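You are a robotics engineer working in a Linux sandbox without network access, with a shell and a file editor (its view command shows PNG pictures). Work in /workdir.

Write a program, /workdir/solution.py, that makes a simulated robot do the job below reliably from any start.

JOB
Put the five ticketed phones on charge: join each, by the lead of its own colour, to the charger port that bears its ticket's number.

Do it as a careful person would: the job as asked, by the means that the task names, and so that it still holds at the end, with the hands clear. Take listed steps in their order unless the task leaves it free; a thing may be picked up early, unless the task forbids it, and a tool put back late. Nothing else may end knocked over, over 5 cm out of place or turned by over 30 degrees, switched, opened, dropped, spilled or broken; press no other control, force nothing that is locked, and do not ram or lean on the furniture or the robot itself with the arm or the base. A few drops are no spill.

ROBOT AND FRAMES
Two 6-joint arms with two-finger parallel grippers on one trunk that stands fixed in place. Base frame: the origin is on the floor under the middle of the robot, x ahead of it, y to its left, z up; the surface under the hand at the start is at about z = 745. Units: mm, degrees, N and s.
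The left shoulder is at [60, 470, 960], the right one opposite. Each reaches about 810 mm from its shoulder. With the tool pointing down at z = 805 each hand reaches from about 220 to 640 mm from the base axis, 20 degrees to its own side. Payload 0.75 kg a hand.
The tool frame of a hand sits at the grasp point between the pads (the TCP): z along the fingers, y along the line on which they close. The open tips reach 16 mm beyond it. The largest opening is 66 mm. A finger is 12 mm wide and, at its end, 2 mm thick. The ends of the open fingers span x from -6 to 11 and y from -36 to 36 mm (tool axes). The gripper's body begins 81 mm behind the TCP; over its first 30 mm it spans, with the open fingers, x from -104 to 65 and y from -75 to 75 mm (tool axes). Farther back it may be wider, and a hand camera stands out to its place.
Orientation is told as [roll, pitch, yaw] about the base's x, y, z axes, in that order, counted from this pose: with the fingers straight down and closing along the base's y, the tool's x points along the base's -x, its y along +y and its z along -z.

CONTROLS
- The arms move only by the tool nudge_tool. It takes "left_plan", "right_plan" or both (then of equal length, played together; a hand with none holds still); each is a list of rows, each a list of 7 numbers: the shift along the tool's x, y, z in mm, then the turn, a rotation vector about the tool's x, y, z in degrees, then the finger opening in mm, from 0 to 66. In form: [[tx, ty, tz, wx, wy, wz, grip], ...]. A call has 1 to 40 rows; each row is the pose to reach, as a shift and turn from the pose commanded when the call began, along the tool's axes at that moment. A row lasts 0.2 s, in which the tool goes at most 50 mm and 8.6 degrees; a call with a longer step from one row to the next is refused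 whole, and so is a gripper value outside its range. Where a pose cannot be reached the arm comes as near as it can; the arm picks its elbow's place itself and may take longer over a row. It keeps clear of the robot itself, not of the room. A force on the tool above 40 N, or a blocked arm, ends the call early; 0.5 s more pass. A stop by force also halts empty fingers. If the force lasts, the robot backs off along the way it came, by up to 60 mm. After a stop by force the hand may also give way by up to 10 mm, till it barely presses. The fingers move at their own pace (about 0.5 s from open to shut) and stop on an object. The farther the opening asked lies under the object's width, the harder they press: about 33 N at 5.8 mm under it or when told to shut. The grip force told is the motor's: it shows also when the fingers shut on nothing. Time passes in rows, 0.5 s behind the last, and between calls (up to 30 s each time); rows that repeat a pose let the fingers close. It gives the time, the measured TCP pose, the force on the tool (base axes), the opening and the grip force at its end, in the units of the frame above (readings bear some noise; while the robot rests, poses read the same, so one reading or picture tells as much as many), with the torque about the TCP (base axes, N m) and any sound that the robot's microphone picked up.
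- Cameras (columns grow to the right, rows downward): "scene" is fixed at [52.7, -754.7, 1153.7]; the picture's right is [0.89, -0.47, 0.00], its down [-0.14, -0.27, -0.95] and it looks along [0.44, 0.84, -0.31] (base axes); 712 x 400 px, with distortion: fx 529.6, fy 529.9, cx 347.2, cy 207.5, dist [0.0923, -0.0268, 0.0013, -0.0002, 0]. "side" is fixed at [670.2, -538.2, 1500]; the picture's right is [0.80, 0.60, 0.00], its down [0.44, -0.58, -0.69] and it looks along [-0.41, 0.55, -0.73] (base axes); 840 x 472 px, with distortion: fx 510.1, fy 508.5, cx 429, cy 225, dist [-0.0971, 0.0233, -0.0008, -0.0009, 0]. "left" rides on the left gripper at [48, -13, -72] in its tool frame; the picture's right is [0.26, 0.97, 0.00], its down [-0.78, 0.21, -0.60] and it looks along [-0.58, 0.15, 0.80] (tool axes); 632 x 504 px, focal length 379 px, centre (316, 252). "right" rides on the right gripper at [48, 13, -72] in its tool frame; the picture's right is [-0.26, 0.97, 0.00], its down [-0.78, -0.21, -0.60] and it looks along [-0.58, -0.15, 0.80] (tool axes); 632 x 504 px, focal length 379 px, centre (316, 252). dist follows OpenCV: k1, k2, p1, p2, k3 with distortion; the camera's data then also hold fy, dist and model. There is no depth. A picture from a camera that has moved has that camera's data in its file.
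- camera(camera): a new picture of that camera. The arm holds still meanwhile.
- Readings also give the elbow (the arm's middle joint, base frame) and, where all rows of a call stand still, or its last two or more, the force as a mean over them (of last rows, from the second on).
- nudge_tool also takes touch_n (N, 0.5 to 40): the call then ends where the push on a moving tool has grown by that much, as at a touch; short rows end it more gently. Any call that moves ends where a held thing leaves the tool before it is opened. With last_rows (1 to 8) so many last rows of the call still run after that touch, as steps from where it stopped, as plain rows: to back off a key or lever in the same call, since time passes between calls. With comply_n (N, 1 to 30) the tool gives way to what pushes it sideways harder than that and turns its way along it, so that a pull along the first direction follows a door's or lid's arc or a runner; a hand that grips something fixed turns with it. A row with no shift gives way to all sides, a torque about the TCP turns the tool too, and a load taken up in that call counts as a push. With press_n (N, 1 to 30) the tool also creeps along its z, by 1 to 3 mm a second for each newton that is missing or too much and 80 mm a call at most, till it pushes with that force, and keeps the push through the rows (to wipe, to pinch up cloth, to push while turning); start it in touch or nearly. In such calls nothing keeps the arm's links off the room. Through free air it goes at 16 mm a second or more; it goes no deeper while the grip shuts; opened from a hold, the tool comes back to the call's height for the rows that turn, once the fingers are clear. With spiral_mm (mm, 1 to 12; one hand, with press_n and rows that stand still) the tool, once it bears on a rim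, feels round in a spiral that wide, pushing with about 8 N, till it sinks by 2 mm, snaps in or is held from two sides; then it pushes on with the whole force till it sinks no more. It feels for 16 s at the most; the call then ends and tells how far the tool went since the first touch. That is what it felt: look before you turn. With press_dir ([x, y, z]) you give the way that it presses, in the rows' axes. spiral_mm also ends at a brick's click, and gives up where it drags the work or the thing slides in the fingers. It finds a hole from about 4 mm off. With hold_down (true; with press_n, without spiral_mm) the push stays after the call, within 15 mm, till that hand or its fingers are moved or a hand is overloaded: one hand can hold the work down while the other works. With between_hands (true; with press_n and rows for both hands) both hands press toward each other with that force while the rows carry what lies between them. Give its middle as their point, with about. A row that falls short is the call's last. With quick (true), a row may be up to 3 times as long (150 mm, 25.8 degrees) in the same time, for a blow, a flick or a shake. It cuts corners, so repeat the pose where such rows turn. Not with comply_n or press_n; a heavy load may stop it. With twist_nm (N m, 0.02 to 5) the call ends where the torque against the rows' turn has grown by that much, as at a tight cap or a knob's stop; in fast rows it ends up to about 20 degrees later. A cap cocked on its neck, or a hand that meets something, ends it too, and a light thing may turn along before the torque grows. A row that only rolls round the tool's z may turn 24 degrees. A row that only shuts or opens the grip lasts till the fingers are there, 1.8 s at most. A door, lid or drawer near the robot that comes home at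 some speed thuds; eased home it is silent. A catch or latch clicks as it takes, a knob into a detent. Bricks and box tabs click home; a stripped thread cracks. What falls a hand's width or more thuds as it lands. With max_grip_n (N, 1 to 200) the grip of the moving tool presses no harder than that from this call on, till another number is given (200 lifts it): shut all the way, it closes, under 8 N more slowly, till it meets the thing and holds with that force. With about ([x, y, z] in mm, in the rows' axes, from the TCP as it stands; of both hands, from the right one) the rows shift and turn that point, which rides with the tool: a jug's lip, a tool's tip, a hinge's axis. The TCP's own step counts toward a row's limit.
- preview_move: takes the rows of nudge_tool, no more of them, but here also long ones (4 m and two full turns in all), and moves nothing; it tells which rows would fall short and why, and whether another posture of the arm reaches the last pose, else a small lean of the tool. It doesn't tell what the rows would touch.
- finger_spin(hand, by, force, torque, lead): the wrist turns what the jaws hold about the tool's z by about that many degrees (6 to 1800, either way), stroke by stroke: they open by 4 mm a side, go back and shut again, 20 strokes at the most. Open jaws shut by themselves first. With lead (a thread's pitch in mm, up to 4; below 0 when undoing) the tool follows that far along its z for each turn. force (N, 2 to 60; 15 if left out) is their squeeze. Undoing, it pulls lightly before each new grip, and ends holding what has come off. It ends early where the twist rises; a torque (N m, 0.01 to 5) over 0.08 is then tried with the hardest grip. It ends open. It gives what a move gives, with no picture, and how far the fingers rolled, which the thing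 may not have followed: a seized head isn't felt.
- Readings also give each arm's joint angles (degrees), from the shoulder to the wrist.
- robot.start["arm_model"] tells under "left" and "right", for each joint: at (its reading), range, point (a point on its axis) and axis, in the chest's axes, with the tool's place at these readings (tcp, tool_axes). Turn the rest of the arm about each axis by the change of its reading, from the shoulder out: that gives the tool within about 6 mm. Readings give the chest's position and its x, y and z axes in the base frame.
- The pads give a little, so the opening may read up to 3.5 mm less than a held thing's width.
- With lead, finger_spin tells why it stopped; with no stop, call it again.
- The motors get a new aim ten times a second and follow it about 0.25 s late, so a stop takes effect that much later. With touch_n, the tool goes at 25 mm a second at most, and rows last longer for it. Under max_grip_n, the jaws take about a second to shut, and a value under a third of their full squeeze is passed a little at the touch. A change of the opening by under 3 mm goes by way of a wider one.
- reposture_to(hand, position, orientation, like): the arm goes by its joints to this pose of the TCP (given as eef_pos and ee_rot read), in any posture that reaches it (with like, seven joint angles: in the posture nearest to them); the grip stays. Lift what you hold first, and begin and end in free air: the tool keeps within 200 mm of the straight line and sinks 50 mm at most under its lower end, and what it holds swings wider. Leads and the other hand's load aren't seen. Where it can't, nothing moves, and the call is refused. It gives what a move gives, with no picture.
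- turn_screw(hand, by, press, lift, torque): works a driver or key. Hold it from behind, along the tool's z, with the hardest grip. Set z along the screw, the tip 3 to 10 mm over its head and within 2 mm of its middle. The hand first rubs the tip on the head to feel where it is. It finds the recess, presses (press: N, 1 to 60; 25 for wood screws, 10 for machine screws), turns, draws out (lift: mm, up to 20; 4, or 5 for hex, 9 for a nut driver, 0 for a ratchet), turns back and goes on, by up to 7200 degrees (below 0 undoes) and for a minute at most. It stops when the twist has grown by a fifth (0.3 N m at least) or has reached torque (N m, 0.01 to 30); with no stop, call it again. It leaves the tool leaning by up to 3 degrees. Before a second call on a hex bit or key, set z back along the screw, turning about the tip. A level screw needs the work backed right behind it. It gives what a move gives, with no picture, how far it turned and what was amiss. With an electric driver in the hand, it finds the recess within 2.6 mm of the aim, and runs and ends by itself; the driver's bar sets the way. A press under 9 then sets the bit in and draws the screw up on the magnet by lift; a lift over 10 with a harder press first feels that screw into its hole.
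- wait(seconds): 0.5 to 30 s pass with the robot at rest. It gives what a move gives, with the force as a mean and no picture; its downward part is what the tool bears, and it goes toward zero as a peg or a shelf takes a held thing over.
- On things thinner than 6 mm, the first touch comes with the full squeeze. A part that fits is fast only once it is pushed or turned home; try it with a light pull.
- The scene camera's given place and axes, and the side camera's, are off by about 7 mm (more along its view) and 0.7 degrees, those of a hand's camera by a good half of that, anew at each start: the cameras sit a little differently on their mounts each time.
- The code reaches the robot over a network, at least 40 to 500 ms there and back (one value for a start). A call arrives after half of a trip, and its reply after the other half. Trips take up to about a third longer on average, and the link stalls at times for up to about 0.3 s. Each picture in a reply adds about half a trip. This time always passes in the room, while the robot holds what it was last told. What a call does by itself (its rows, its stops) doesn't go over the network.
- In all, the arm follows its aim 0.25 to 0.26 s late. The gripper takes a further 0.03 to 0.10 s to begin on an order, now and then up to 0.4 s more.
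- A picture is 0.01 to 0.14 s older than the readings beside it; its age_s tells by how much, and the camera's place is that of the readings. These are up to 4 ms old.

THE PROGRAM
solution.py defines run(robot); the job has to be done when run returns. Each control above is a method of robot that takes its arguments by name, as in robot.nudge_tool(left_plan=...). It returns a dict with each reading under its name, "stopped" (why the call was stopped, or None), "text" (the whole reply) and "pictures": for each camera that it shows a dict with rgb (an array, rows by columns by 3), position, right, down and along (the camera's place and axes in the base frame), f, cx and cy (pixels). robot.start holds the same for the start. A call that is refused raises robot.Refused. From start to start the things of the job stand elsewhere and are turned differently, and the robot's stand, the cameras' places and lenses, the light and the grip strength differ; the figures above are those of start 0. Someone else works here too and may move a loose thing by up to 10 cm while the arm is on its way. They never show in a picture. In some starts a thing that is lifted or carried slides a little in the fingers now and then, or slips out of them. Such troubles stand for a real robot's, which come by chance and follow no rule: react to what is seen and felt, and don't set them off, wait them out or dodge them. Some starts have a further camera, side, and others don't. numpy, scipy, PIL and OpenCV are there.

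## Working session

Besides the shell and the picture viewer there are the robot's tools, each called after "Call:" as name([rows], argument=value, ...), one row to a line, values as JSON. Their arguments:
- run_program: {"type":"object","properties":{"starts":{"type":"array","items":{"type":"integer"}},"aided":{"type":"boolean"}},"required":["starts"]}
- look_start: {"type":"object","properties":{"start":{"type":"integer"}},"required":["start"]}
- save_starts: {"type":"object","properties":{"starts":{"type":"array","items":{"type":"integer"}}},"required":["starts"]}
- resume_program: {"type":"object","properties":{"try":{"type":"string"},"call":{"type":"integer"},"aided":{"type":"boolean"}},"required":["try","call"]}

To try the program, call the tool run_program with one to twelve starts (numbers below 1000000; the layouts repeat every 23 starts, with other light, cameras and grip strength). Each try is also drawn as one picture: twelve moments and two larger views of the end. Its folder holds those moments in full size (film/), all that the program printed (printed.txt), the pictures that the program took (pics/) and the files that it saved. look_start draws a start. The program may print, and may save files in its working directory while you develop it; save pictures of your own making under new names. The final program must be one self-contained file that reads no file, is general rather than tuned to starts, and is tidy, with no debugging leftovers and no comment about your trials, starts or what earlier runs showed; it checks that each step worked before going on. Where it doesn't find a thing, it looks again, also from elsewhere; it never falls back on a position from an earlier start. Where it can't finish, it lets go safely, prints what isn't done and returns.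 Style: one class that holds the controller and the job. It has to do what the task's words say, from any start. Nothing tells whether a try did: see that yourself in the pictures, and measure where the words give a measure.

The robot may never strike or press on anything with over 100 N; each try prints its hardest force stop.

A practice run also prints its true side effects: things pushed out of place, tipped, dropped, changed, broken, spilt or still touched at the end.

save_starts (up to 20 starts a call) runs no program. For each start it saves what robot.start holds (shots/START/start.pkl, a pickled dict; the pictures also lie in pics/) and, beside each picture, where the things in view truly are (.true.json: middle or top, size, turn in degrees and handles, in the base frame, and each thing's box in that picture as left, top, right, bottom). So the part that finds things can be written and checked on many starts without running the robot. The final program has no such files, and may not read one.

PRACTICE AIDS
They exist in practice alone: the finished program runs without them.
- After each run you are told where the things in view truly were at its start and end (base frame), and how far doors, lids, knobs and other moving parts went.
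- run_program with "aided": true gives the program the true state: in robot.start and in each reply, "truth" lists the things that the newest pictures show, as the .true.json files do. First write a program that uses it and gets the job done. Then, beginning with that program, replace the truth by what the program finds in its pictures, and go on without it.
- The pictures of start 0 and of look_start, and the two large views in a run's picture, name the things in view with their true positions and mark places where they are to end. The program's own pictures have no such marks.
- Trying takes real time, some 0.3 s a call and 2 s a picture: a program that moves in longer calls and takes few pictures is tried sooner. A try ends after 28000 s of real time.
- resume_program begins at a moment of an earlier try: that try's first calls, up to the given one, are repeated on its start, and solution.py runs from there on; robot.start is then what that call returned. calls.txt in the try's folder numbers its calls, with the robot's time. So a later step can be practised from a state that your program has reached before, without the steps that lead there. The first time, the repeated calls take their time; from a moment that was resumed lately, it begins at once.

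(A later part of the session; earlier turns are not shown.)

View /workdir/tmp/m.png

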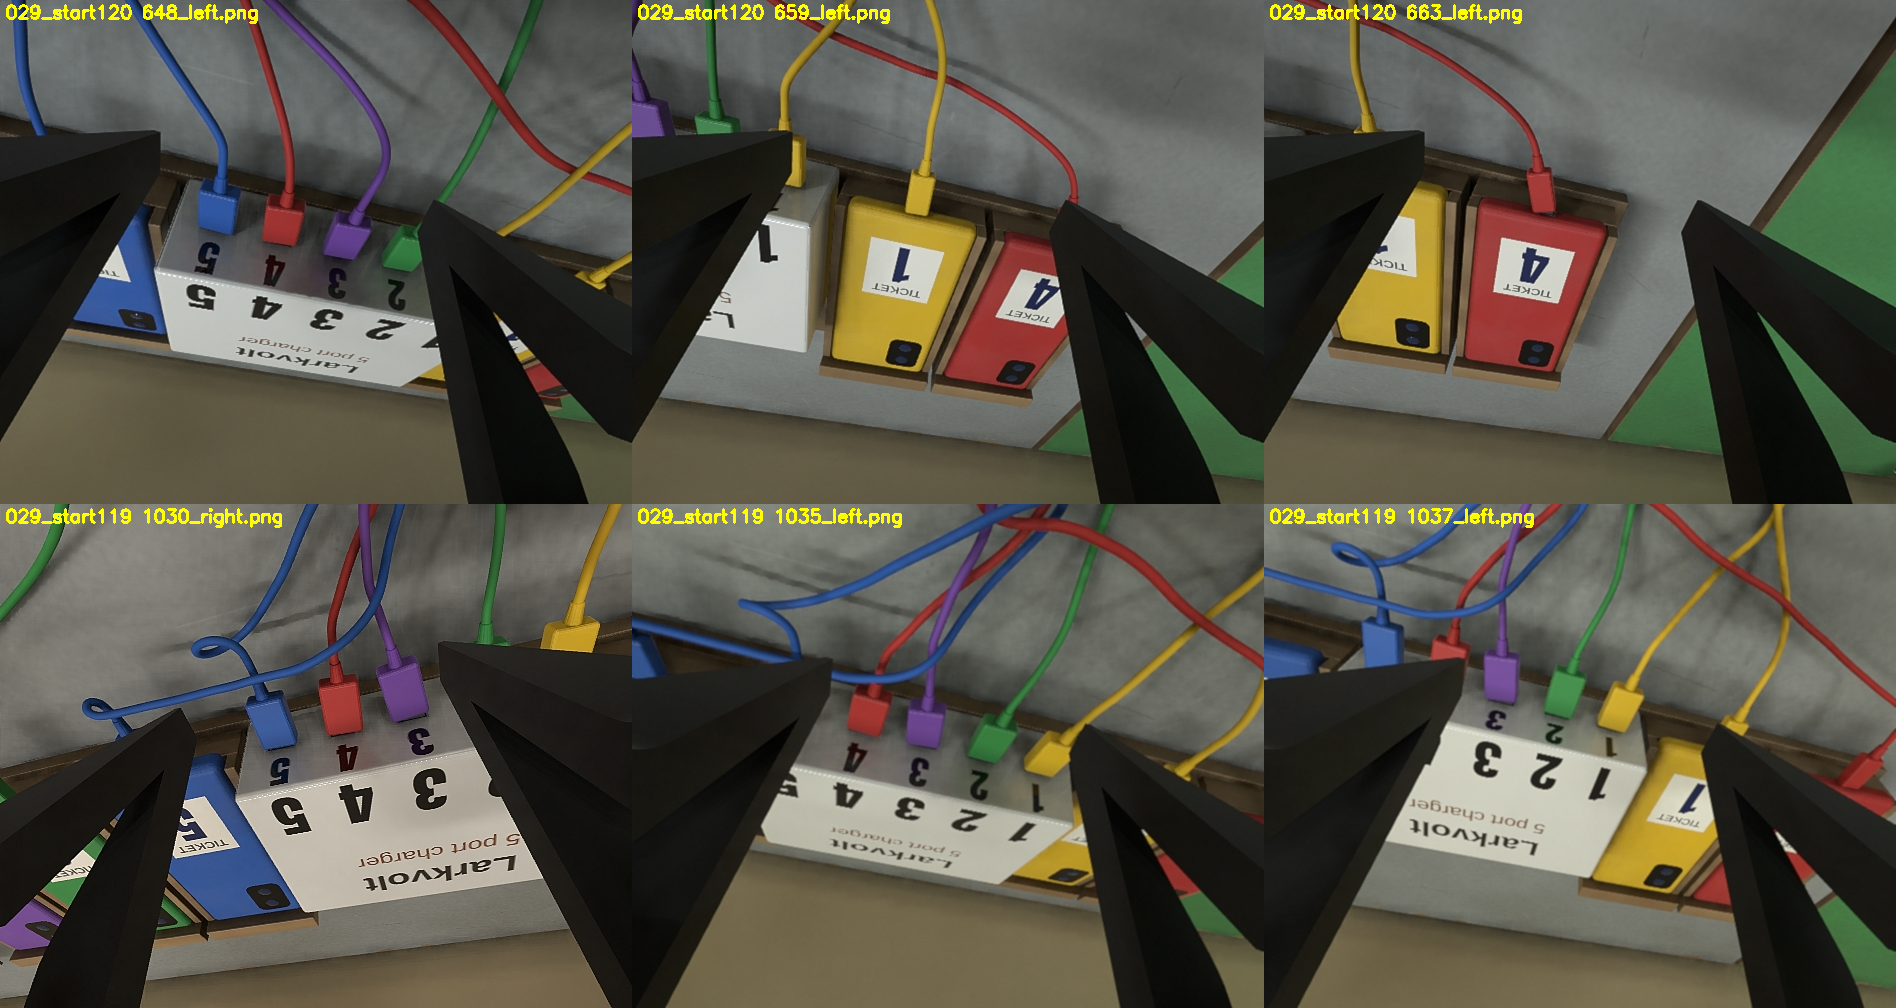

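Call:
run_program(starts=[130,131,132,135,138,139,140,142,143,144,146,157])

```text
start 130: the program ran to its end; ended at 1258 s after 729 calls; force stops 0; side effects: none; picture: runs/030_start130/film.png
truly, at the start (base frame, mm): red lead middle [311.0, 44.0, 747.0]; large red plug middle [410.0, 127.0, 749.0], turned -61.0 degrees; small red plug middle [433.0, 81.0, 749.0], turned -65.0 degrees; yellow lead middle [336.0, -78.0, 749.0]; large yellow plug middle [462.0, -110.0, 749.0], turned -121.0 degrees; small yellow plug middle [437.0, -157.0, 749.0], turned -111.0 degrees; blue lead middle [312.0, 369.0, 747.0]; large blue plug middle [439.0, 397.0, 749.0], turned -89.0 degrees; small blue plug middle [439.0, 345.0, 749.0], turned -89.0 degrees; green lead middle [296.0, 257.0, 747.0]; large green plug middle [425.0, 265.0, 749.0], turned -98.0 degrees; small green plug middle [417.0, 214.0, 749.0], turned -98.0 degrees; purple lead middle [314.0, -65.0, 748.0]; large purple plug middle [422.0, 2.0, 749.0], turned -71.0 degrees; small purple plug middle [443.0, -44.0, 749.0], turned -75.0 degrees; green phone middle [600.0, -65.0, 785.0], turned -90.0 degrees
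truly, at the end (base frame, mm): red lead middle [438.0, 238.0, 766.0]; large red plug middle [516.0, 124.0, 784.0], turned -90.0 degrees; small red plug middle [516.0, 374.0, 785.0], turned -89.0 degrees; yellow lead middle [466.0, 176.0, 775.0]; large yellow plug middle [515.0, 217.0, 785.0], turned 91.0 degrees; small yellow plug middle [516.0, 283.0, 785.0], turned -86.0 degrees; blue lead middle [391.0, 50.0, 764.0]; large blue plug middle [516.0, 92.0, 785.0], turned -88.0 degrees; small blue plug middle [515.0, 25.0, 785.0], turned -91.0 degrees; green lead middle [426.0, 93.0, 765.0]; large green plug middle [516.0, 186.0, 785.0], turned -91.0 degrees; small green plug middle [516.0, -64.0, 785.0], turned 87.0 degrees; purple lead middle [475.0, 21.0, 768.0]; large purple plug middle [516.0, 155.0, 785.0], turned 90.0 degrees; small purple plug middle [516.0, -154.0, 785.0], turned 88.0 degrees; stained battery middle [390.0, -380.0, 761.0], turned -90.0 degrees
Setback with the small plug for bay 1: the fingers came down on something
Setback with the small plug for bay 1: the left hand was stopped: stopped in row 8 (left hand): the held thing left the tool; the commanded pose is now the measured one
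Setback with the small plug for bay 1: something else came up with it

start 131: the program ran to its end; ended at 933 s after 613 calls; force stops 0; side effects: none; picture: runs/030_start131/film.png
truly, at the start (base frame, mm): red lead middle [307.0, 34.0, 747.0]; large red plug middle [436.0, 34.0, 749.0], turned -102.0 degrees; small red plug middle [425.0, -17.0, 749.0], turned -102.0 degrees; yellow lead middle [324.0, -169.0, 748.0]; large yellow plug middle [444.0, -212.0, 749.0], turned -118.0 degrees; small yellow plug middle [420.0, -259.0, 749.0], turned -121.0 degrees; blue lead middle [348.0, 356.0, 747.0]; large blue plug middle [477.0, 366.0, 749.0], turned -98.0 degrees; small blue plug middle [470.0, 314.0, 749.0], turned -98.0 degrees; green lead middle [349.0, 155.0, 747.0]; large green plug middle [457.0, 227.0, 749.0], turned -68.0 degrees; small green plug middle [476.0, 179.0, 749.0], turned -68.0 degrees; purple lead middle [295.0, -83.0, 748.0]; large purple plug middle [431.0, -76.0, 749.0], turned -97.0 degrees; small purple plug middle [408.0, -127.0, 749.0], turned -93.0 degrees; green phone middle [600.0, -165.0, 785.0], turned -90.0 degrees
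truly, at the end (base frame, mm): red lead middle [437.0, 136.0, 766.0]; large red plug middle [516.0, 24.0, 784.0], turned -90.0 degrees; small red plug middle [516.0, 274.0, 784.0], turned -87.0 degrees; yellow lead middle [470.0, 69.0, 779.0]; large yellow plug middle [516.0, 116.0, 785.0], turned 93.0 degrees; small yellow plug middle [515.0, 182.0, 785.0], turned 99.0 degrees; blue lead middle [406.0, -69.0, 762.0]; large blue plug middle [516.0, -7.0, 785.0], turned 89.0 degrees; small blue plug middle [516.0, -74.0, 785.0], turned 90.0 degrees; green lead middle [423.0, -9.0, 763.0]; large green plug middle [515.0, 86.0, 784.0], turned -91.0 degrees; small green plug middle [515.0, -163.0, 785.0], turned 86.0 degrees; purple lead middle [478.0, -70.0, 778.0]; large purple plug middle [516.0, 55.0, 785.0], turned -91.0 degrees; small purple plug middle [516.0, -254.0, 785.0], turned -92.0 degrees; stained battery middle [390.0, -480.0, 761.0], turned -90.0 degrees
Setback with the large plug for bay 1: the fingers did not close on it alone

start 132: the program ran to its end; ended at 902 s after 612 calls; force stops 0; side effects: none; picture: runs/030_start132/film.png
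truly, at the start (base frame, mm): red lead middle [343.0, 37.0, 748.0]; large red plug middle [473.0, 42.0, 749.0], turned -100.0 degrees; small red plug middle [462.0, -9.0, 749.0], turned -98.0 degrees; yellow lead middle [332.0, -292.0, 747.0]; large yellow plug middle [458.0, -261.0, 749.0], turned -88.0 degrees; small yellow plug middle [460.0, -313.0, 749.0], turned -88.0 degrees; blue lead middle [377.0, 368.0, 747.0]; large blue plug middle [507.0, 363.0, 749.0], turned -104.0 degrees; small blue plug middle [494.0, 313.0, 749.0], turned -104.0 degrees; green lead middle [309.0, 81.0, 748.0]; large green plug middle [406.0, 166.0, 749.0], turned -58.0 degrees; small green plug middle [431.0, 121.0, 749.0], turned -65.0 degrees; purple lead middle [354.0, -158.0, 747.0]; large purple plug middle [464.0, -90.0, 749.0], turned -70.0 degrees; small purple plug middle [482.0, -140.0, 749.0], turned -70.0 degrees; blue phone middle [600.0, -75.0, 785.0], turned -90.0 degrees
truly, at the end (base frame, mm): red lead middle [436.0, 144.0, 759.0]; large red plug middle [515.0, 24.0, 785.0], turned -91.0 degrees; small red plug middle [516.0, 275.0, 784.0], turned -89.0 degrees; yellow lead middle [401.0, 137.0, 771.0]; large yellow plug middle [516.0, 117.0, 785.0], turned 90.0 degrees; small yellow plug middle [516.0, 185.0, 785.0], turned 93.0 degrees; blue lead middle [394.0, -42.0, 778.0]; large blue plug middle [516.0, -7.0, 785.0], turned 89.0 degrees; small blue plug middle [516.0, -76.0, 785.0], turned -90.0 degrees; green lead middle [405.0, -36.0, 763.0]; large green plug middle [516.0, 86.0, 785.0], turned -89.0 degrees; small green plug middle [515.0, -164.0, 785.0], turned -96.0 degrees; purple lead middle [427.0, -92.0, 757.0]; large purple plug middle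 [516.0, 55.0, 785.0], turned 91.0 degrees; small purple plug middle [515.0, -254.0, 784.0], turned -94.0 degrees; stained battery middle [390.0, -480.0, 761.0], turned -90.0 degrees

start 135: the program ran to its end; ended at 962 s after 614 calls; force stops 1, the hardest at 40 N; side effects: none; picture: runs/030_start135/film.png
truly, at the start (base frame, mm): red lead middle [325.0, 12.0, 747.0]; large red plug middle [452.0, 5.0, 750.0], turned -105.0 degrees; small red plug middle [443.0, -47.0, 749.0], turned -102.0 degrees; yellow lead middle [283.0, -288.0, 747.0]; large yellow plug middle [411.0, -265.0, 749.0], turned -91.0 degrees; small yellow plug middle [409.0, -317.0, 749.0], turned -91.0 degrees; blue lead middle [271.0, 152.0, 747.0]; large blue plug middle [363.0, 243.0, 749.0], turned -57.0 degrees; small blue plug middle [391.0, 200.0, 749.0], turned -57.0 degrees; green lead middle [350.0, 20.0, 749.0]; large green plug middle [459.0, 92.0, 749.0], turned -68.0 degrees; small green plug middle [475.0, 43.0, 749.0], turned -71.0 degrees; purple lead middle [357.0, -111.0, 747.0]; large purple plug middle [486.0, -119.0, 749.0], turned -105.0 degrees; small purple plug middle [473.0, -169.0, 749.0], turned -105.0 degrees; yellow phone middle [600.0, 135.0, 785.0], turned -90.0 degrees
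truly, at the end (base frame, mm): red lead middle [446.0, 79.0, 766.0]; large red plug middle [515.0, -26.0, 785.0], turned -90.0 degrees; small red plug middle [516.0, 225.0, 785.0], turned 90.0 degrees; yellow lead middle [403.0, 88.0, 769.0]; large yellow plug middle [515.0, 67.0, 785.0], turned 90.0 degrees; small yellow plug middle [515.0, 134.0, 785.0], turned 93.0 degrees; blue lead middle [399.0, -100.0, 767.0]; large blue plug middle [515.0, -57.0, 785.0], turned 89.0 degrees; small blue plug middle [516.0, -124.0, 785.0], turned 89.0 degrees; green lead middle [433.0, -52.0, 767.0]; large green plug middle [516.0, 36.0, 785.0], turned -91.0 degrees; small green plug middle [516.0, -213.0, 785.0], turned -96.0 degrees; purple lead middle [422.0, -149.0, 765.0]; large purple plug middle [516.0, 5.0, 785.0], turned 92.0 degrees; small purple plug middle [515.0, -304.0, 785.0], turned -92.0 degrees; stained battery middle [390.0, -530.0, 761.0], turned -90.0 degrees
Setback with the small plug for bay 5: the right hand was stopped: stopped in row 2 (right hand): the force on the tool passed its limit at 40 N (the readings are from after the stop); the commanded pose is now the measured one

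start 138: the program ran to its end; ended at 1173 s after 623 calls; force stops 0; side effects: none; picture: runs/030_start138/film.png
truly, at the start (base frame, mm): red lead middle [299.0, -27.0, 747.0]; large red plug middle [420.0, 20.0, 749.0], turned -80.0 degrees; small red plug middle [428.0, -31.0, 749.0], turned -80.0 degrees; yellow lead middle [336.0, -199.0, 749.0]; large yellow plug middle [461.0, -238.0, 749.0], turned -116.0 degrees; small yellow plug middle [433.0, -282.0, 749.0], turned -114.0 degrees; blue lead middle [279.0, 167.0, 748.0]; large blue plug middle [371.0, 258.0, 749.0], turned -57.0 degrees; small blue plug middle [396.0, 218.0, 749.0], turned -56.0 degrees; green lead middle [341.0, 134.0, 748.0]; large green plug middle [469.0, 158.0, 749.0], turned -86.0 degrees; small green plug middle [466.0, 106.0, 749.0], turned -94.0 degrees; purple lead middle [292.0, -162.0, 748.0]; large purple plug middle [406.0, -96.0, 749.0], turned -71.0 degrees; small purple plug middle [415.0, -140.0, 749.0], turned -71.0 degrees; yellow phone middle [600.0, 135.0, 785.0], turned -90.0 degrees
truly, at the end (base frame, mm): red lead middle [440.0, 103.0, 768.0]; large red plug middle [515.0, -25.0, 785.0], turned -96.0 degrees; small red plug middle [516.0, 224.0, 785.0], turned 91.0 degrees; yellow lead middle [400.0, 106.0, 768.0]; large yellow plug middle [516.0, 67.0, 785.0], turned 90.0 degrees; small yellow plug middle [516.0, 134.0, 785.0], turned 91.0 degrees; blue lead middle [393.0, -96.0, 778.0]; large blue plug middle [515.0, -57.0, 785.0], turned 90.0 degrees; small blue plug middle [516.0, -126.0, 785.0], turned -90.0 degrees; green lead middle [427.0, -84.0, 759.0]; large green plug middle [515.0, 35.0, 784.0], turned -86.0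 degrees; small green plug middle [516.0, -214.0, 784.0], turned 88.0 degrees; purple lead middle [420.0, -147.0, 762.0]; large purple plug middle [516.0, 5.0, 785.0], turned -89.0 degrees; small purple plug middle [516.0, -305.0, 785.0], turned -91.0 degrees; stained battery middle [390.0, -530.0, 761.0], turned -90.0 degrees
Setback with the small plug for bay 3: the fingers did not close on it alone

start 139: the program ran to its end; ended at 1282 s after 710 calls; force stops 0; side effects: none; picture: runs/030_start139/film.png
truly, at the start (base frame, mm): red lead middle [340.0, 1.0, 748.0]; large red plug middle [438.0, 85.0, 749.0], turned -64.0 degrees; small red plug middle [462.0, 39.0, 749.0], turned -61.0 degrees; yellow lead middle [309.0, -254.0, 747.0]; large yellow plug middle [422.0, -192.0, 749.0], turned -73.0 degrees; small yellow plug middle [437.0, -241.0, 749.0], turned -73.0 degrees; blue lead middle [301.0, 286.0, 747.0]; large blue plug middle [409.0, 358.0, 749.0], turned -67.0 degrees; small blue plug middle [429.0, 310.0, 749.0], turned -67.0 degrees; green lead middle [334.0, 186.0, 747.0]; large green plug middle [464.0, 199.0, 749.0], turned -96.0 degrees; small green plug middle [456.0, 147.0, 749.0], turned -97.0 degrees; purple lead middle [339.0, 24.0, 749.0]; large purple plug middle [461.0, -15.0, 750.0], turned -122.0 degrees; small purple plug middle [436.0, -64.0, 749.0], turned -118.0 degrees; blue phone middle [600.0, -25.0, 785.0], turned -90.0 degrees
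truly, at the end (base frame, mm): red lead middle [446.0, 176.0, 768.0]; large red plug middle [516.0, 74.0, 785.0], turned -92.0 degrees; small red plug middle [516.0, 324.0, 785.0], turned -89.0 degrees; yellow lead middle [402.0, 176.0, 769.0]; large yellow plug middle [516.0, 166.0, 785.0], turned 92.0 degrees; small yellow plug middle [516.0, 234.0, 785.0], turned 90.0 degrees; blue lead middle [393.0, 10.0, 765.0]; large blue plug middle [516.0, 43.0, 785.0], turned -89.0 degrees; small blue plug middle [515.0, -26.0, 785.0], turned 90.0 degrees; green lead middle [410.0, 10.0, 762.0]; large green plug middle [515.0, 135.0, 785.0], turned -89.0 degrees; small green plug middle [516.0, -116.0, 785.0], turned 89.0 degrees; purple lead middle [437.0, -22.0, 762.0]; large purple plug middle [515.0, 105.0, 784.0], turned -90.0 degrees; small purple plug middle [516.0, -204.0, 785.0], turned -95.0 degrees; stained battery middle [390.0, -430.0, 761.0], turned -90.0 degrees
Setback with the small plug for bay 2: something else came up with it

start 140: the program ran to its end; ended at 1141 s after 747 calls; force stops 0; side effects: none; picture: runs/030_start140/film.png
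truly, at the start (base frame, mm): red lead middle [301.0, -35.0, 749.0]; large red plug middle [400.0, 25.0, 749.0], turned -77.0 degrees; small red plug middle [440.0, -19.0, 749.0], turned -80.0 degrees; yellow lead middle [359.0, -283.0, 747.0]; large yellow plug middle [483.0, -245.0, 749.0], turned -85.0 degrees; small yellow plug middle [488.0, -297.0, 749.0], turned -85.0 degrees; blue lead middle [299.0, 313.0, 747.0]; large blue plug middle [427.0, 292.0, 749.0], turned -111.0 degrees; small blue plug middle [408.0, 243.0, 749.0], turned -111.0 degrees; green lead middle [302.0, 144.0, 747.0]; large green plug middle [419.0, 198.0, 749.0], turned -77.0 degrees; small green plug middle [430.0, 148.0, 749.0], turned -77.0 degrees; purple lead middle [314.0, -67.0, 747.0]; large purple plug middle [443.0, -75.0, 749.0], turned -101.0 degrees; small purple plug middle [429.0, -125.0, 749.0], turned -107.0 degrees; blue phone middle [600.0, -75.0, 785.0], turned -90.0 degrees
truly, at the end (base frame, mm): red lead middle [437.0, 139.0, 766.0]; large red plug middle [516.0, 24.0, 785.0], turned -91.0 degrees; small red plug middle [516.0, 274.0, 785.0], turned -89.0 degrees; yellow lead middle [402.0, 137.0, 769.0]; large yellow plug middle [515.0, 117.0, 785.0], turned 89.0 degrees; small yellow plug middle [515.0, 184.0, 785.0], turned 92.0 degrees; blue lead middle [404.0, -63.0, 763.0]; large blue plug middle [516.0, -7.0, 785.0], turned 88.0 degrees; small blue plug middle [516.0, -75.0, 785.0], turned 89.0 degrees; green lead middle [425.0, -8.0, 761.0]; large green plug middle [515.0, 86.0, 785.0], turned -93.0 degrees; small green plug middle [516.0, -163.0, 785.0], turned 86.0 degrees; purple lead middle [425.0, -99.0, 762.0]; large purple plug middle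 [516.0, 55.0, 785.0], turned 91.0 degrees; small purple plug middle [516.0, -255.0, 785.0], turned -91.0 degrees; stained battery middle [390.0, -480.0, 761.0], turned -90.0 degrees

start 142: the program ran to its end; ended at 1402 s after 863 calls; force stops 0; side effects: none; picture: runs/030_start142/film.png
truly, at the start (base frame, mm): red lead middle [290.0, -80.0, 749.0]; large red plug middle [390.0, 10.0, 749.0], turned -64.0 degrees; small red plug middle [409.0, -47.0, 749.0], turned -54.0 degrees; yellow lead middle [324.0, -335.0, 747.0]; large yellow plug middle [444.0, -285.0, 749.0], turned -79.0 degrees; small yellow plug middle [453.0, -336.0, 749.0], turned -79.0 degrees; blue lead middle [295.0, 267.0, 748.0]; large blue plug middle [422.0, 253.0, 749.0], turned -104.0 degrees; small blue plug middle [409.0, 203.0, 749.0], turned -111.0 degrees; green lead middle [355.0, 180.0, 748.0]; large green plug middle [475.0, 159.0, 749.0], turned -115.0 degrees; small green plug middle [468.0, 107.0, 749.0], turned -107.0 degrees; purple lead middle [271.0, -103.0, 748.0]; large purple plug middle [400.0, -118.0, 750.0], turned -105.0 degrees; small purple plug middle [383.0, -165.0, 749.0], turned -106.0 degrees; blue phone middle [600.0, -125.0, 785.0], turned -90.0 degrees
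truly, at the end (base frame, mm): red lead middle [440.0, 72.0, 766.0]; large red plug middle [516.0, -26.0, 785.0], turned -91.0 degrees; small red plug middle [516.0, 223.0, 785.0], turned 93.0 degrees; yellow lead middle [427.0, 48.0, 772.0]; large yellow plug middle [515.0, 68.0, 785.0], turned 86.0 degrees; small yellow plug middle [515.0, 134.0, 785.0], turned 94.0 degrees; blue lead middle [452.0, -40.0, 775.0]; large blue plug middle [515.0, -57.0, 784.0], turned 88.0 degrees; small blue plug middle [516.0, -126.0, 785.0], turned 90.0 degrees; green lead middle [430.0, -58.0, 760.0]; large green plug middle [516.0, 36.0, 784.0], turned -89.0 degrees; small green plug middle [516.0, -214.0, 785.0], turned 86.0 degrees; purple lead middle [439.0, -123.0, 762.0]; large purple plug middle [515.0, 4.0, 785.0], turned -84.0 degrees; small purple plug middle [516.0, -304.0, 785.0], turned -94.0 degrees; stained battery middle [390.0, -530.0, 761.0], turned -90.0 degrees
Setback with the small plug for bay 5: something else came up with it

start 143: the program ran to its end; ended at 932 s after 606 calls; force stops 0; side effects: none; picture: runs/030_start143/film.png
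truly, at the start (base frame, mm): red lead middle [311.0, -10.0, 747.0]; large red plug middle [435.0, 26.0, 749.0], turned -86.0 degrees; small red plug middle [438.0, -26.0, 749.0], turned -86.0 degrees; yellow lead middle [375.0, -360.0, 747.0]; large yellow plug middle [466.0, -267.0, 749.0], turned -56.0 degrees; small yellow plug middle [495.0, -310.0, 749.0], turned -56.0 degrees; blue lead middle [293.0, 298.0, 747.0]; large blue plug middle [421.0, 313.0, 749.0], turned -95.0 degrees; small blue plug middle [416.0, 261.0, 749.0], turned -95.0 degrees; green lead middle [355.0, 86.0, 747.0]; large green plug middle [481.0, 114.0, 749.0], turned -89.0 degrees; small green plug middle [481.0, 62.0, 749.0], turned -89.0 degrees; purple lead middle [358.0, -115.0, 747.0]; large purple plug middle [487.0, -121.0, 749.0], turned -105.0 degrees; small purple plug middle [474.0, -172.0, 749.0], turned -105.0 degrees; blue phone middle [600.0, -75.0, 785.0], turned -90.0 degrees
truly, at the end (base frame, mm): red lead middle [425.0, 113.0, 763.0]; large red plug middle [516.0, 23.0, 785.0], turned -89.0 degrees; small red plug middle [515.0, 272.0, 784.0], turned -81.0 degrees; yellow lead middle [403.0, 135.0, 770.0]; large yellow plug middle [515.0, 117.0, 785.0], turned 89.0 degrees; small yellow plug middle [516.0, 184.0, 785.0], turned 91.0 degrees; blue lead middle [404.0, -65.0, 763.0]; large blue plug middle [515.0, -6.0, 785.0], turned 88.0 degrees; small blue plug middle [516.0, -75.0, 785.0], turned 89.0 degrees; green lead middle [427.0, 1.0, 762.0]; large green plug middle [516.0, 86.0, 785.0], turned -90.0 degrees; small green plug middle [512.0, -162.0, 784.0], turned -101.0 degrees; purple lead middle [424.0, -98.0, 762.0]; large purple plug middle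 [516.0, 54.0, 785.0], turned 92.0 degrees; small purple plug middle [516.0, -254.0, 785.0], turned -91.0 degrees; stained battery middle [390.0, -480.0, 761.0], turned -90.0 degrees

start 144: the program ran to its end; ended at 1253 s after 709 calls; force stops 0; side effects: none; picture: runs/030_start144/film.png
truly, at the start (base frame, mm): red lead middle [352.0, 51.0, 748.0]; large red plug middle [479.0, 75.0, 749.0], turned -89.0 degrees; small red plug middle [477.0, 23.0, 749.0], turned -90.0 degrees; yellow lead middle [354.0, -228.0, 748.0]; large yellow plug middle [476.0, -267.0, 749.0], turned -121.0 degrees; small yellow plug middle [453.0, -313.0, 749.0], turned -121.0 degrees; blue lead middle [355.0, 385.0, 747.0]; large blue plug middle [477.0, 343.0, 749.0], turned -120.0 degrees; small blue plug middle [451.0, 299.0, 749.0], turned -120.0 degrees; green lead middle [277.0, 84.0, 748.0]; large green plug middle [379.0, 164.0, 749.0], turned -64.0 degrees; small green plug middle [401.0, 116.0, 749.0], turned -63.0 degrees; purple lead middle [315.0, -135.0, 748.0]; large purple plug middle [452.0, -121.0, 749.0], turned -95.0 degrees; small purple plug middle [428.0, -168.0, 749.0], turned -93.0 degrees; blue phone middle [600.0, -75.0, 785.0], turned -90.0 degrees
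truly, at the end (base frame, mm): red lead middle [454.0, 170.0, 770.0]; large red plug middle [515.0, 25.0, 784.0], turned -96.0 degrees; small red plug middle [516.0, 273.0, 785.0], turned -86.0 degrees; yellow lead middle [476.0, 86.0, 787.0]; large yellow plug middle [516.0, 116.0, 785.0], turned -87.0 degrees; small yellow plug middle [516.0, 184.0, 785.0], turned 91.0 degrees; blue lead middle [410.0, 2.0, 773.0]; large blue plug middle [516.0, -7.0, 785.0], turned -89.0 degrees; small blue plug middle [516.0, -74.0, 785.0], turned 89.0 degrees; green lead middle [435.0, -17.0, 771.0]; large green plug middle [516.0, 86.0, 785.0], turned -88.0 degrees; small green plug middle [515.0, -164.0, 785.0], turned 83.0 degrees; purple lead middle [465.0, -68.0, 780.0]; large purple plug middle [516.0, 55.0, 785.0], turned 89.0 degrees; small purple plug middle [515.0, -252.0, 785.0], turned -100.0 degrees; stained battery middle [390.0, -480.0, 761.0], turned -90.0 degrees
Setback with the large plug for bay 5: the fingers came down on something
Setback with the large plug for bay 5: the fingers did not close on it alone

start 146: the program ran to its end; ended at 1168 s after 750 calls; force stops 1, the hardest at 67 N; side effects: none; picture: runs/030_start146/film.png
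truly, at the start (base frame, mm): red lead middle [348.0, 31.0, 748.0]; large red plug middle [468.0, 78.0, 749.0], turned -80.0 degrees; small red plug middle [477.0, 27.0, 749.0], turned -80.0 degrees; yellow lead middle [288.0, -316.0, 747.0]; large yellow plug middle [373.0, -219.0, 749.0], turned -53.0 degrees; small yellow plug middle [405.0, -260.0, 749.0], turned -53.0 degrees; blue lead middle [345.0, 220.0, 747.0]; large blue plug middle [442.0, 305.0, 749.0], turned -60.0 degrees; small blue plug middle [468.0, 260.0, 749.0], turned -60.0 degrees; green lead middle [272.0, 59.0, 748.0]; large green plug middle [378.0, 134.0, 749.0], turned -67.0 degrees; small green plug middle [397.0, 84.0, 749.0], turned -65.0 degrees; purple lead middle [277.0, -156.0, 747.0]; large purple plug middle [378.0, -75.0, 749.0], turned -63.0 degrees; small purple plug middle [401.0, -121.0, 749.0], turned -63.0 degrees; yellow phone middle [600.0, 185.0, 785.0], turned -90.0 degrees
truly, at the end (base frame, mm): red lead middle [450.0, 125.0, 765.0]; large red plug middle [515.0, 25.0, 784.0], turned 85.0 degrees; small red plug middle [515.0, 273.0, 784.0], turned 94.0 degrees; yellow lead middle [404.0, 137.0, 767.0]; large yellow plug middle [516.0, 117.0, 785.0], turned 89.0 degrees; small yellow plug middle [516.0, 184.0, 785.0], turned 91.0 degrees; blue lead middle [404.0, -62.0, 766.0]; large blue plug middle [516.0, -6.0, 784.0], turned 88.0 degrees; small blue plug middle [516.0, -75.0, 785.0], turned 89.0 degrees; green lead middle [443.0, 4.0, 767.0]; large green plug middle [516.0, 86.0, 785.0], turned 88.0 degrees; small green plug middle [515.0, -162.0, 785.0], turned -102.0 degrees; purple lead middle [441.0, -100.0, 770.0]; large purple plug middle [515.0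, 55.0, 785.0], turned 92.0 degrees; small purple plug middle [515.0, -255.0, 784.0], turned 90.0 degrees; stained battery middle [390.0, -480.0, 761.0], turned -90.0 degrees
Setback with the large plug for bay 5: the left hand was stopped: stopped in row 1 (left hand): the force on the tool passed its limit at 67 N (the readings are from after the stop); the commanded pose is now the measured one
Setback with the large plug for bay 5: the other hand did not get hold of it

start 157: the program ran to its end; ended at 1125 s after 683 calls; force stops 0; side effects: none; picture: runs/030_start157/film.png
truly, at the start (base frame, mm): red lead middle [332.0, 43.0, 749.0]; large red plug middle [459.0, 65.0, 749.0], turned -89.0 degrees; small red plug middle [458.0, 18.0, 749.0], turned -93.0 degrees; yellow lead middle [285.0, -248.0, 747.0]; large yellow plug middle [394.0, -179.0, 749.0], turned -69.0 degrees; small yellow plug middle [413.0, -227.0, 749.0], turned -69.0 degrees; blue lead middle [322.0, 264.0, 747.0]; large blue plug middle [426.0, 340.0, 749.0], turned -66.0 degrees; small blue plug middle [448.0, 293.0, 749.0], turned -66.0 degrees; green lead middle [337.0, 126.0, 748.0]; large green plug middle [445.0, 200.0, 749.0], turned -63.0 degrees; small green plug middle [463.0, 150.0, 749.0], turned -66.0 degrees; purple lead middle [318.0, -6.0, 748.0]; large purple plug middle [440.0, -39.0, 749.0], turned -117.0 degrees; small purple plug middle [420.0, -89.0, 749.0], turned -111.0 degrees; blue phone middle [600.0, -75.0, 785.0], turned -90.0 degrees
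truly, at the end (base frame, mm): red lead middle [452.0, 114.0, 774.0]; large red plug middle [516.0, 24.0, 785.0], turned -91.0 degrees; small red plug middle [516.0, 272.0, 785.0], turned -80.0 degrees; yellow lead middle [403.0, 136.0, 768.0]; large yellow plug middle [516.0, 117.0, 785.0], turned 89.0 degrees; small yellow plug middle [516.0, 185.0, 785.0], turned 92.0 degrees; blue lead middle [404.0, -68.0, 763.0]; large blue plug middle [516.0, -7.0, 784.0], turned 89.0 degrees; small blue plug middle [516.0, -75.0, 785.0], turned 89.0 degrees; green lead middle [452.0, -1.0, 774.0]; large green plug middle [515.0, 86.0, 785.0], turned -90.0 degrees; small green plug middle [516.0, -164.0, 785.0], turned 88.0 degrees; purple lead middle [456.0, -59.0, 777.0]; large purple plug middle [515.0, 55.0, 785.0], turned 91.0 degrees; small purple plug middle [515.0, -253.0, 785.0], turned -98.0 degrees; stained battery middle [390.0, -480.0, 761.0], turned -90.0 degrees
Setback with the small plug for bay 5: the fingers did not close on it alone
```

```bash
cd /workdir && cat dev.py xa.py mk.sh && ls runs/030_start143/pics/*.png | sed 's/.*\///' | sort -n | tr '\n' ' '
```

```text
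import pickle, os, time, traceback
np.set_printoptions(suppress=True, linewidth=200, precision=1)
COL = ['purple', 'green', 'blue', 'yellow', 'red']
def say(*a): print(*a, file=open('notes.txt', 'a'))
def fmt(T): return '%s %s' % (T[:3, 3].round(1), Rotation.from_matrix(T[:3, :3] * [-1, 1, -1]).as_euler('xyz', degrees=True).round(1))
def fmp(T): return 'None' if T is None else '%s %s' % (T[:3, 3].round(1), Rotation.from_matrix(T[:3, :3]).as_euler('xyz', degrees=True).round(1))
def nm(p): return '%s %s' % (p.kind, COL[p.lead.number])
class Spy:
    def __init__(s, robot): s.r = robot; s.start = robot.start; s.n = 0; s.truth = {}; s.last = robot.start; s.Refused = robot.Refused; s.c = None; s.tn = {}
    def __getattr__(s, name):
        f = getattr(s.r, name)
        def call(**k):
            rep = f(**k); s.n += 1
            for t in rep.get('truth', []):
                s.truth[t['name']] = t; s.tn[t['name']] = s.n
                if 'phone' in t['name'] and s.c is None: s.c = round((t['centre'][1] - BAYS[COL.index(t['name'].split()[0])] - 5) / 50) * 50 + 5
            if name != 'camera':
                s.last = rep
                if rep.get('stopped'): say('    STOPPED', s.n, rep['stopped'])
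                if 'heard' in rep['text']: say('    heard', s.n, [l for l in rep['text'].split('\n') if 'heard' in l])
            return rep
        return call
class Dev(ChargingJob):
    def save(s, tag):
        d = {k: v for k, v in s.__dict__.items() if k not in ('robot', 'views', 'troubles')}
        pickle.dump((s.robot.n, d), open('ck%04d.pkl' % s.robot.n, 'wb')); say('CK', s.robot.n, 't%.0f' % s.robot.last['time'], tag)
    def follow(s, arm, path):
        q0 = arm.joints
        try: super().follow(arm, path)
        finally: say('  #%d %s t%.0f' % (s.robot.n, arm.name[0], s.robot.last['time']), fmt(s.tool(arm)), 'want', ((path[-1] - q0)[:3] / DEG * 100).round().astype(int), 'miss', ((arm.joints - path[-1]) / DEG * 100).round().astype(int), 'F', arm.force, 'w', arm.width, 'j5 %.0f' % (arm.joints[4] / DEG), s.robot.last['stopped'] or '')
    def trim(s, arm, point, place):
        super().trim(arm, point, place); say('     trim to', np.array(place), 'off', carry(s.tool(arm), point) - place, 'fr', (arm.friction[:3] / DEG * 100).round())
    def sight_rack(s, arm, view):
        a = s.tool(arm); view.n = s.robot.n
        pickle.dump((s.robot.n, s.arms.index(arm) if False else int(arm is s.arms[1]), {k: v for k, v in s.__dict__.items() if k not in ('robot', 'table', 'views', 'troubles')}, {k: t for k, t in s.robot.truth.items() if s.robot.tn[k] == s.robot.n}, s.robot.c), open('looks.pkl', 'ab'))
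        n = super().sight_rack(arm, view); d = twist(inverse(a) @ s.tool(arm))
        say('  #%d look %s' % (s.robot.n, arm.name[0]), n, (d[:3] / DEG).round(1), d[3:].round(1)); return n
    def survey(s):
        super().survey()
        for p in s.plugs: say('SURVEY', nm(p), p.hole, fmp(p.pose), true_plug(s, p, 99))
    def take_turn(s, plug):
        super().take_turn(plug); say('TRIED', nm(plug), plug.seated, 't%.0f' % s.robot.last['time'])
    def advance(s, plug, *a):
        s.save('ADVANCE ' + nm(plug))
        if s.robot.last['time'] > s.limit: raise TimeoutError
        try: return super().advance(plug, *a)
        except Exception as e: say('SETBACK', nm(plug), repr(e)); raise
    def find(s, plug):
        super().find(plug); say(' found', nm(plug), fmp(plug.pose), true_plug(s, plug))
    def spot_plug(s, plug):
        t = time.process_time(); f = super().spot_plug(plug)
        say('   fit', nm(plug), f and '%s q %.2f m %.2f looks %d' % (fmp(f.pose), f.quality, f.merit, f.close_looks), 'cpu %.1f' % (time.process_time() - t))
        return f
    def approach(s, arm, plug, grip):
        g = super().approach(arm, plug, grip); say('   approach', fmp(plug.pose), true_plug(s, plug), 'goal', fmt(g)); return g
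    def settle(s, arm, goal, tolerance):
        r = super().settle(arm, goal, tolerance); say('   settled %.1f above' % r); return r
    def sight_seat(s, view, plug):
        r = super().sight_seat(view, plug); say('   seat', nm(plug), (float(r.presence), float(r.gap) if r.clear else None), fmp(r.pose), true_plug(s, plug)); return r
    def plan_pass(s, giver, front):
        t = time.process_time(); p = super().plan_pass(giver, front); say(' MEETING', front, np.round(covered_by(inverse(giver.held.in_hand)), 1), p and (fmt(p[0]), fmt(p[1])), 'cpu %.1f' % (time.process_time() - t)); return p
    def hand_over(s, giver, *a):
        say(' PASS from', giver.name); r = super().hand_over(giver, *a); say(' PASSED t%.0f' % s.robot.last['time']); return r
    def press_home(s, plug):
        say(' PRESS', nm(plug), fmp(plug.pose)); super().press_home(plug)
    def draped(s, *a):
        r = super().draped(*a)
        if r: say('   DRAPED')
        return r
    def recover(s, arm):
        say('   recover', arm.name); super().recover(arm)
    def working_order(s):
        c = s.crossings(); say('CROSS', ['%s/%s %d:%d' % (COL[a], COL[b], c[a, b], c[b, a]) for a in range(5) for b in range(a) if c[a, b] + c[b, a]])
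        o = super().working_order(); say('ORDER', [nm(p) for p in o]); return o
    def plan_leg(s, plug):
        t = time.process_time(); l = super().plan_leg(plug); l is None and say(' noleg'); l and say(' leg', l.arm.name, l.way, 'cost %.1f grip %.1f' % (l.cost, l.grip.cost), fmt(l.grip.pose), l.grip.opening, 'behind', l.grip.behind, 'draw %.0f' % np.linalg.norm(l.grip.draw), 'body' if l.grip.on_body else 'CABLE', 'cpu %.1f' % (time.process_time() - t)); return l
    def free_spot(s, *a):
        t = time.process_time(); p = super().free_spot(*a); say(' spot', fmp(p), 'cpu %.1f' % (time.process_time() - t)); return p
    def set_grip(s, arm, width):
        super().set_grip(arm, width); say(' grip', width, '->', arm.width, s.robot.last[arm.name + '_grip_force'], 'F', arm.force)
    def sight_held_plug(s, arm, view):
        ok = super().sight_held_plug(arm, view); p = arm.held
        say(' held', ok, fmt(inverse(p.in_hand)), fmp(s.tool(arm) @ p.in_hand), true_plug(s, p)); return ok
    def send(s, arm, commands):
        try: super().send(arm, commands)
        finally:
            if s.feeding: p = arm.held; say('      #%d tip' % s.robot.n, carry(s.tool(arm), nose_tip(p)) - (0, p.hole, 40), 'F', arm.force, 'e', ((arm.command - arm.joints - s.softness(arm, arm.joints)[0]) / DEG).round(1), 'w', arm.width)
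    feeding = False; limit = 1e9
    def feed(s, arm, mouth):
        p = arm.held; a = carry(s.tool(arm), nose_tip(p)) - (0, p.hole, 40); s.feeding = True; n = s.robot.n
        try: d = super().feed(arm, mouth)
        finally: s.feeding = False
        say(' FEED', arm.name, nm(p), mouth - (p.hole, 40), 'from', a, 'to', carry(s.tool(arm), nose_tip(p)) - (0, p.hole, 40), 'SNAP' if s.snapped else 'no', d, 'calls', s.robot.n - n)
        if s.peek:
            keep = p.in_hand, arm.state, arm.covariance; s.sight_held_plug(arm, s.look(arm)); p.in_hand, arm.state, arm.covariance = keep
        return d
    peek = False
    def inspect(s, th):
        s.save('INSPECT' if th else 'PHONES'); super().inspect(th)
        if th: say('INSPECTED', [nm(p) for p in s.plugs if not p.seated])
    def sight_phone(s, view, plug):
        r = super().sight_phone(view, plug); t = s.robot.truth.get(COL[plug.lead.number] + ' phone')
        say('   phone', COL[plug.lead.number], fmp(r), t and np.array(t['centre']) - (600, (s.robot.c or 0) + plug.hole, 785)); return r
    def covers(s, plug, track):
        if not hasattr(track[0], "bare"): return super().covers(plug, track)
        r = super().covers(plug, track)
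        say('   covers', [(b, int(r[1][np.abs(r[0] - b) < 2].min()), int(r[1][np.abs(r[0] - b) < 2].max())) for b in range(-5, 171, 5) if np.any(np.abs(r[0] - b) < 2)]); return r
    def succeeds(s, subject, step, *a):
        def wrapped(*a):
            try: step(*a)
            except s.troubles as e:
                if subject.startswith('look'): say('SETBACK inspect', repr(e))
                raise
        return super().succeeds(subject, wrapped, *a)
def resume(robot, path):
    j = Dev.__new__(Dev); n, d = pickle.load(open(path, 'rb')); j.__dict__.update(d); j.robot = Spy(robot); j.robot.n = n; j.views = []; j.troubles = (RuntimeError, ValueError, IndexError, cv2.error, robot.Refused)
    for arm in j.arms:
        if arm.name + '_eef_pos' in robot.start:
            q = arm.joints; j.take_readings(arm, robot.start); arm.command = arm.command + arm.joints - q
    return j
def true_plug(j, plug, age=0):
    name = nm(plug) + ' plug'; t = j.robot.truth.get(name)
    if not t or j.robot.tn[name] < j.robot.n - age: return ''
    a = (t['yaw'] + 90) * DEG; d = (plug.size.body[0] - plug.size.nose[0]) / 2
    return 'TRUE %s yaw %s tilt %s' % ((np.array(t['centre']) - (525, j.robot.c or 0, 745) + (d * np.cos(a), d * np.sin(a), 0)).round(1), t['yaw'] + 90, '%s z%s' % (t.get('tilt'), np.array(t.get('foot_top_z', [0, 0])) - 745))
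def run(robot):
    Dev.limit = 2200
    try: Dev(Spy(robot)).work()
    except TimeoutError: say('TIMEOUT')
    except Exception: say(traceback.format_exc()); raise
    say('END')
#!/bin/bash
cd /workdir && cat src/[a-y]_*.py dev.py "$1" > solution.py && python -m py_compile solution.py
000_left.png 000_right.png 000_scene.png 000_side.png 004_left.png 006_left.png 009_left.png 011_left.png 014_left.png 016_left.png 020_right.png 023_right.png 025_right.png 028_right.png 030_right.png 032_right.png 035_right.png 037_right.png 041_left.png 044_left.png 046_left.png 049_left.png 051_left.png 061_left.png 065_left.png 067_left.png 103_right.png 107_left.png 118_left.png 121_left.png 124_left.png 147_left.png 151_right.png 155_left.png 164_left.png 171_left.png 174_right.png 176_right.png 187_right.png 191_right.png 193_right.png 218_left.png 220_left.png 222_left.png 232_left.png 235_left.png 237_left.png 270_right.png 273_right.png 282_right.png 284_right.png 287_left.png 295_left.png 300_left.png 302_left.png 327_right.png 329_right.png 331_right.png 333_right.png 336_right.png 344_right.png 346_right.png 348_left.png 360_left.png 363_left.png 366_left.png 389_right.png 391_right.png 402_right.png 405_right.png 407_right.png 432_right.png 434_right.png 436_right.png 439_right.png 446_right.png 453_right.png 455_right.png 459_left.png 461_left.png 464_right.png 466_right.png 475_right.png 477_right.png 480_left.png 489_left.png 493_left.png 495_left.png 519_left.png 521_left.png 529_left.png 532_left.png 534_right.png 543_right.png 547_right.png 549_right.png 574_left.png 576_left.png 586_left.png 588_left.png 590_right.png 598_right.png 602_right.png 604_right.png 629_right.png 631_right.png 633_right.png 635_right.png 637_right.png 639_right.png 641_right.png 645_left.png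 647_left.png 649_left.png 651_left.png 653_left.png 655_left.png 657_left.png 659_left.png 
```

```bash
cd /workdir && python - <<'E'
import glob,cv2,numpy as np
def last(d,ks):
    fs=sorted(glob.glob(f'runs/{d}/pics/*.png'),key=lambda f:int(f.split('/')[-1].split('_')[0]))
    out=[]
    for k in ks:
        im=cv2.imread(fs[k]); cv2.putText(im,d+' '+fs[k].split('/')[-1],(5,18),0,0.6,(0,255,255),2); out.append(im)
    return np.hstack(out)
cv2.imwrite('tmp/m.png',np.vstack([last('030_start143',[-16,-15,-14]),last('030_start143',[-13,-12,-11])]))
E
```

```text
(no output)
```

View /workdir/tmp/m.png

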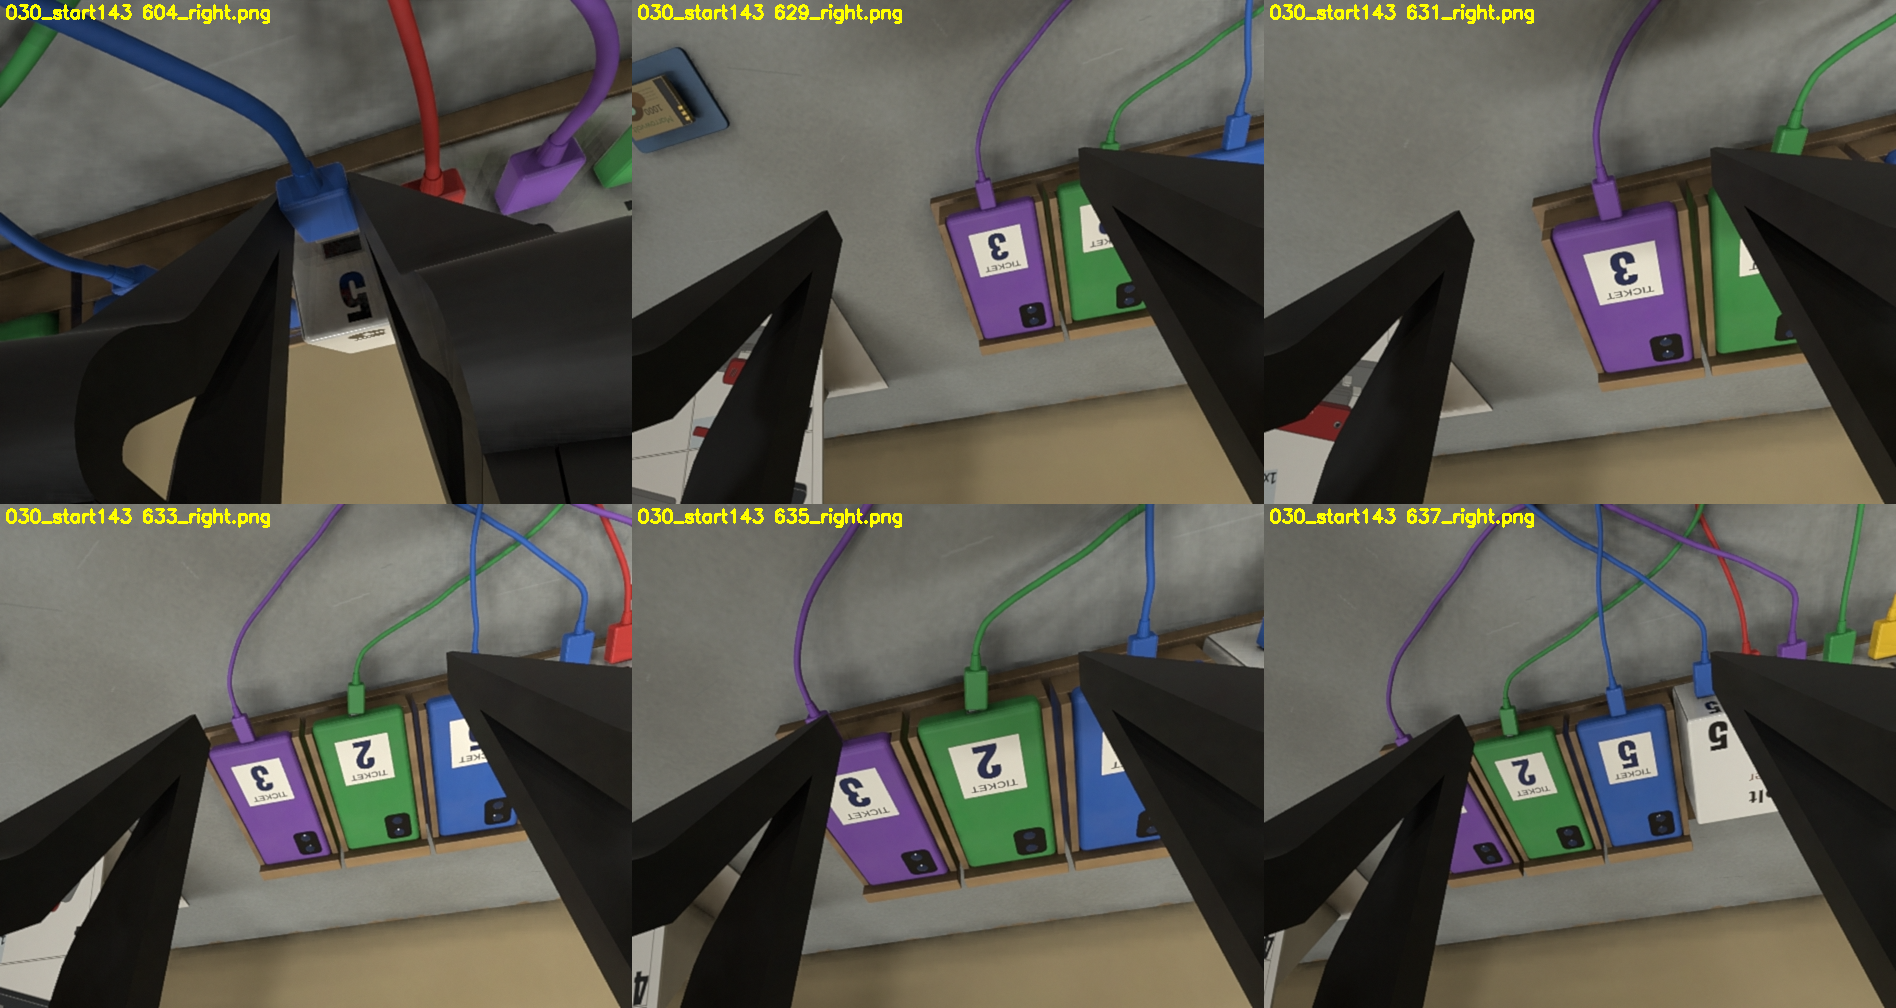

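```bash
cd /workdir && python - <<'E'
import glob,cv2,numpy as np
d='030_start143'
fs=sorted(glob.glob(f'runs/{d}/pics/*.png'),key=lambda f:int(f.split('/')[-1].split('_')[0]))
sel=[f for f in fs if 160<=int(f.split('/')[-1].split('_')[0])<=440 and 'right' in f][:23]
ims=[]
for f in sel:
    im=cv2.resize(cv2.imread(f),(316,252),interpolation=cv2.INTER_AREA); cv2.putText(im,f.split('/')[-1],(5,18),0,0.6,(0,255,255),2); ims.append(im)
z=cv2.imread(f'runs/{d}/pics/635_right.png')[160:223,305:384]
ims.append(cv2.resize(z,(316,252),interpolation=cv2.INTER_CUBIC))
while len(ims)%6: ims.append(ims[-1]*0)
cv2.imwrite('tmp/m.png',np.vstack([np.hstack(ims[i:i+6]) for i in range(0,len(ims),6)]))
E
```

```text
(no output)
```

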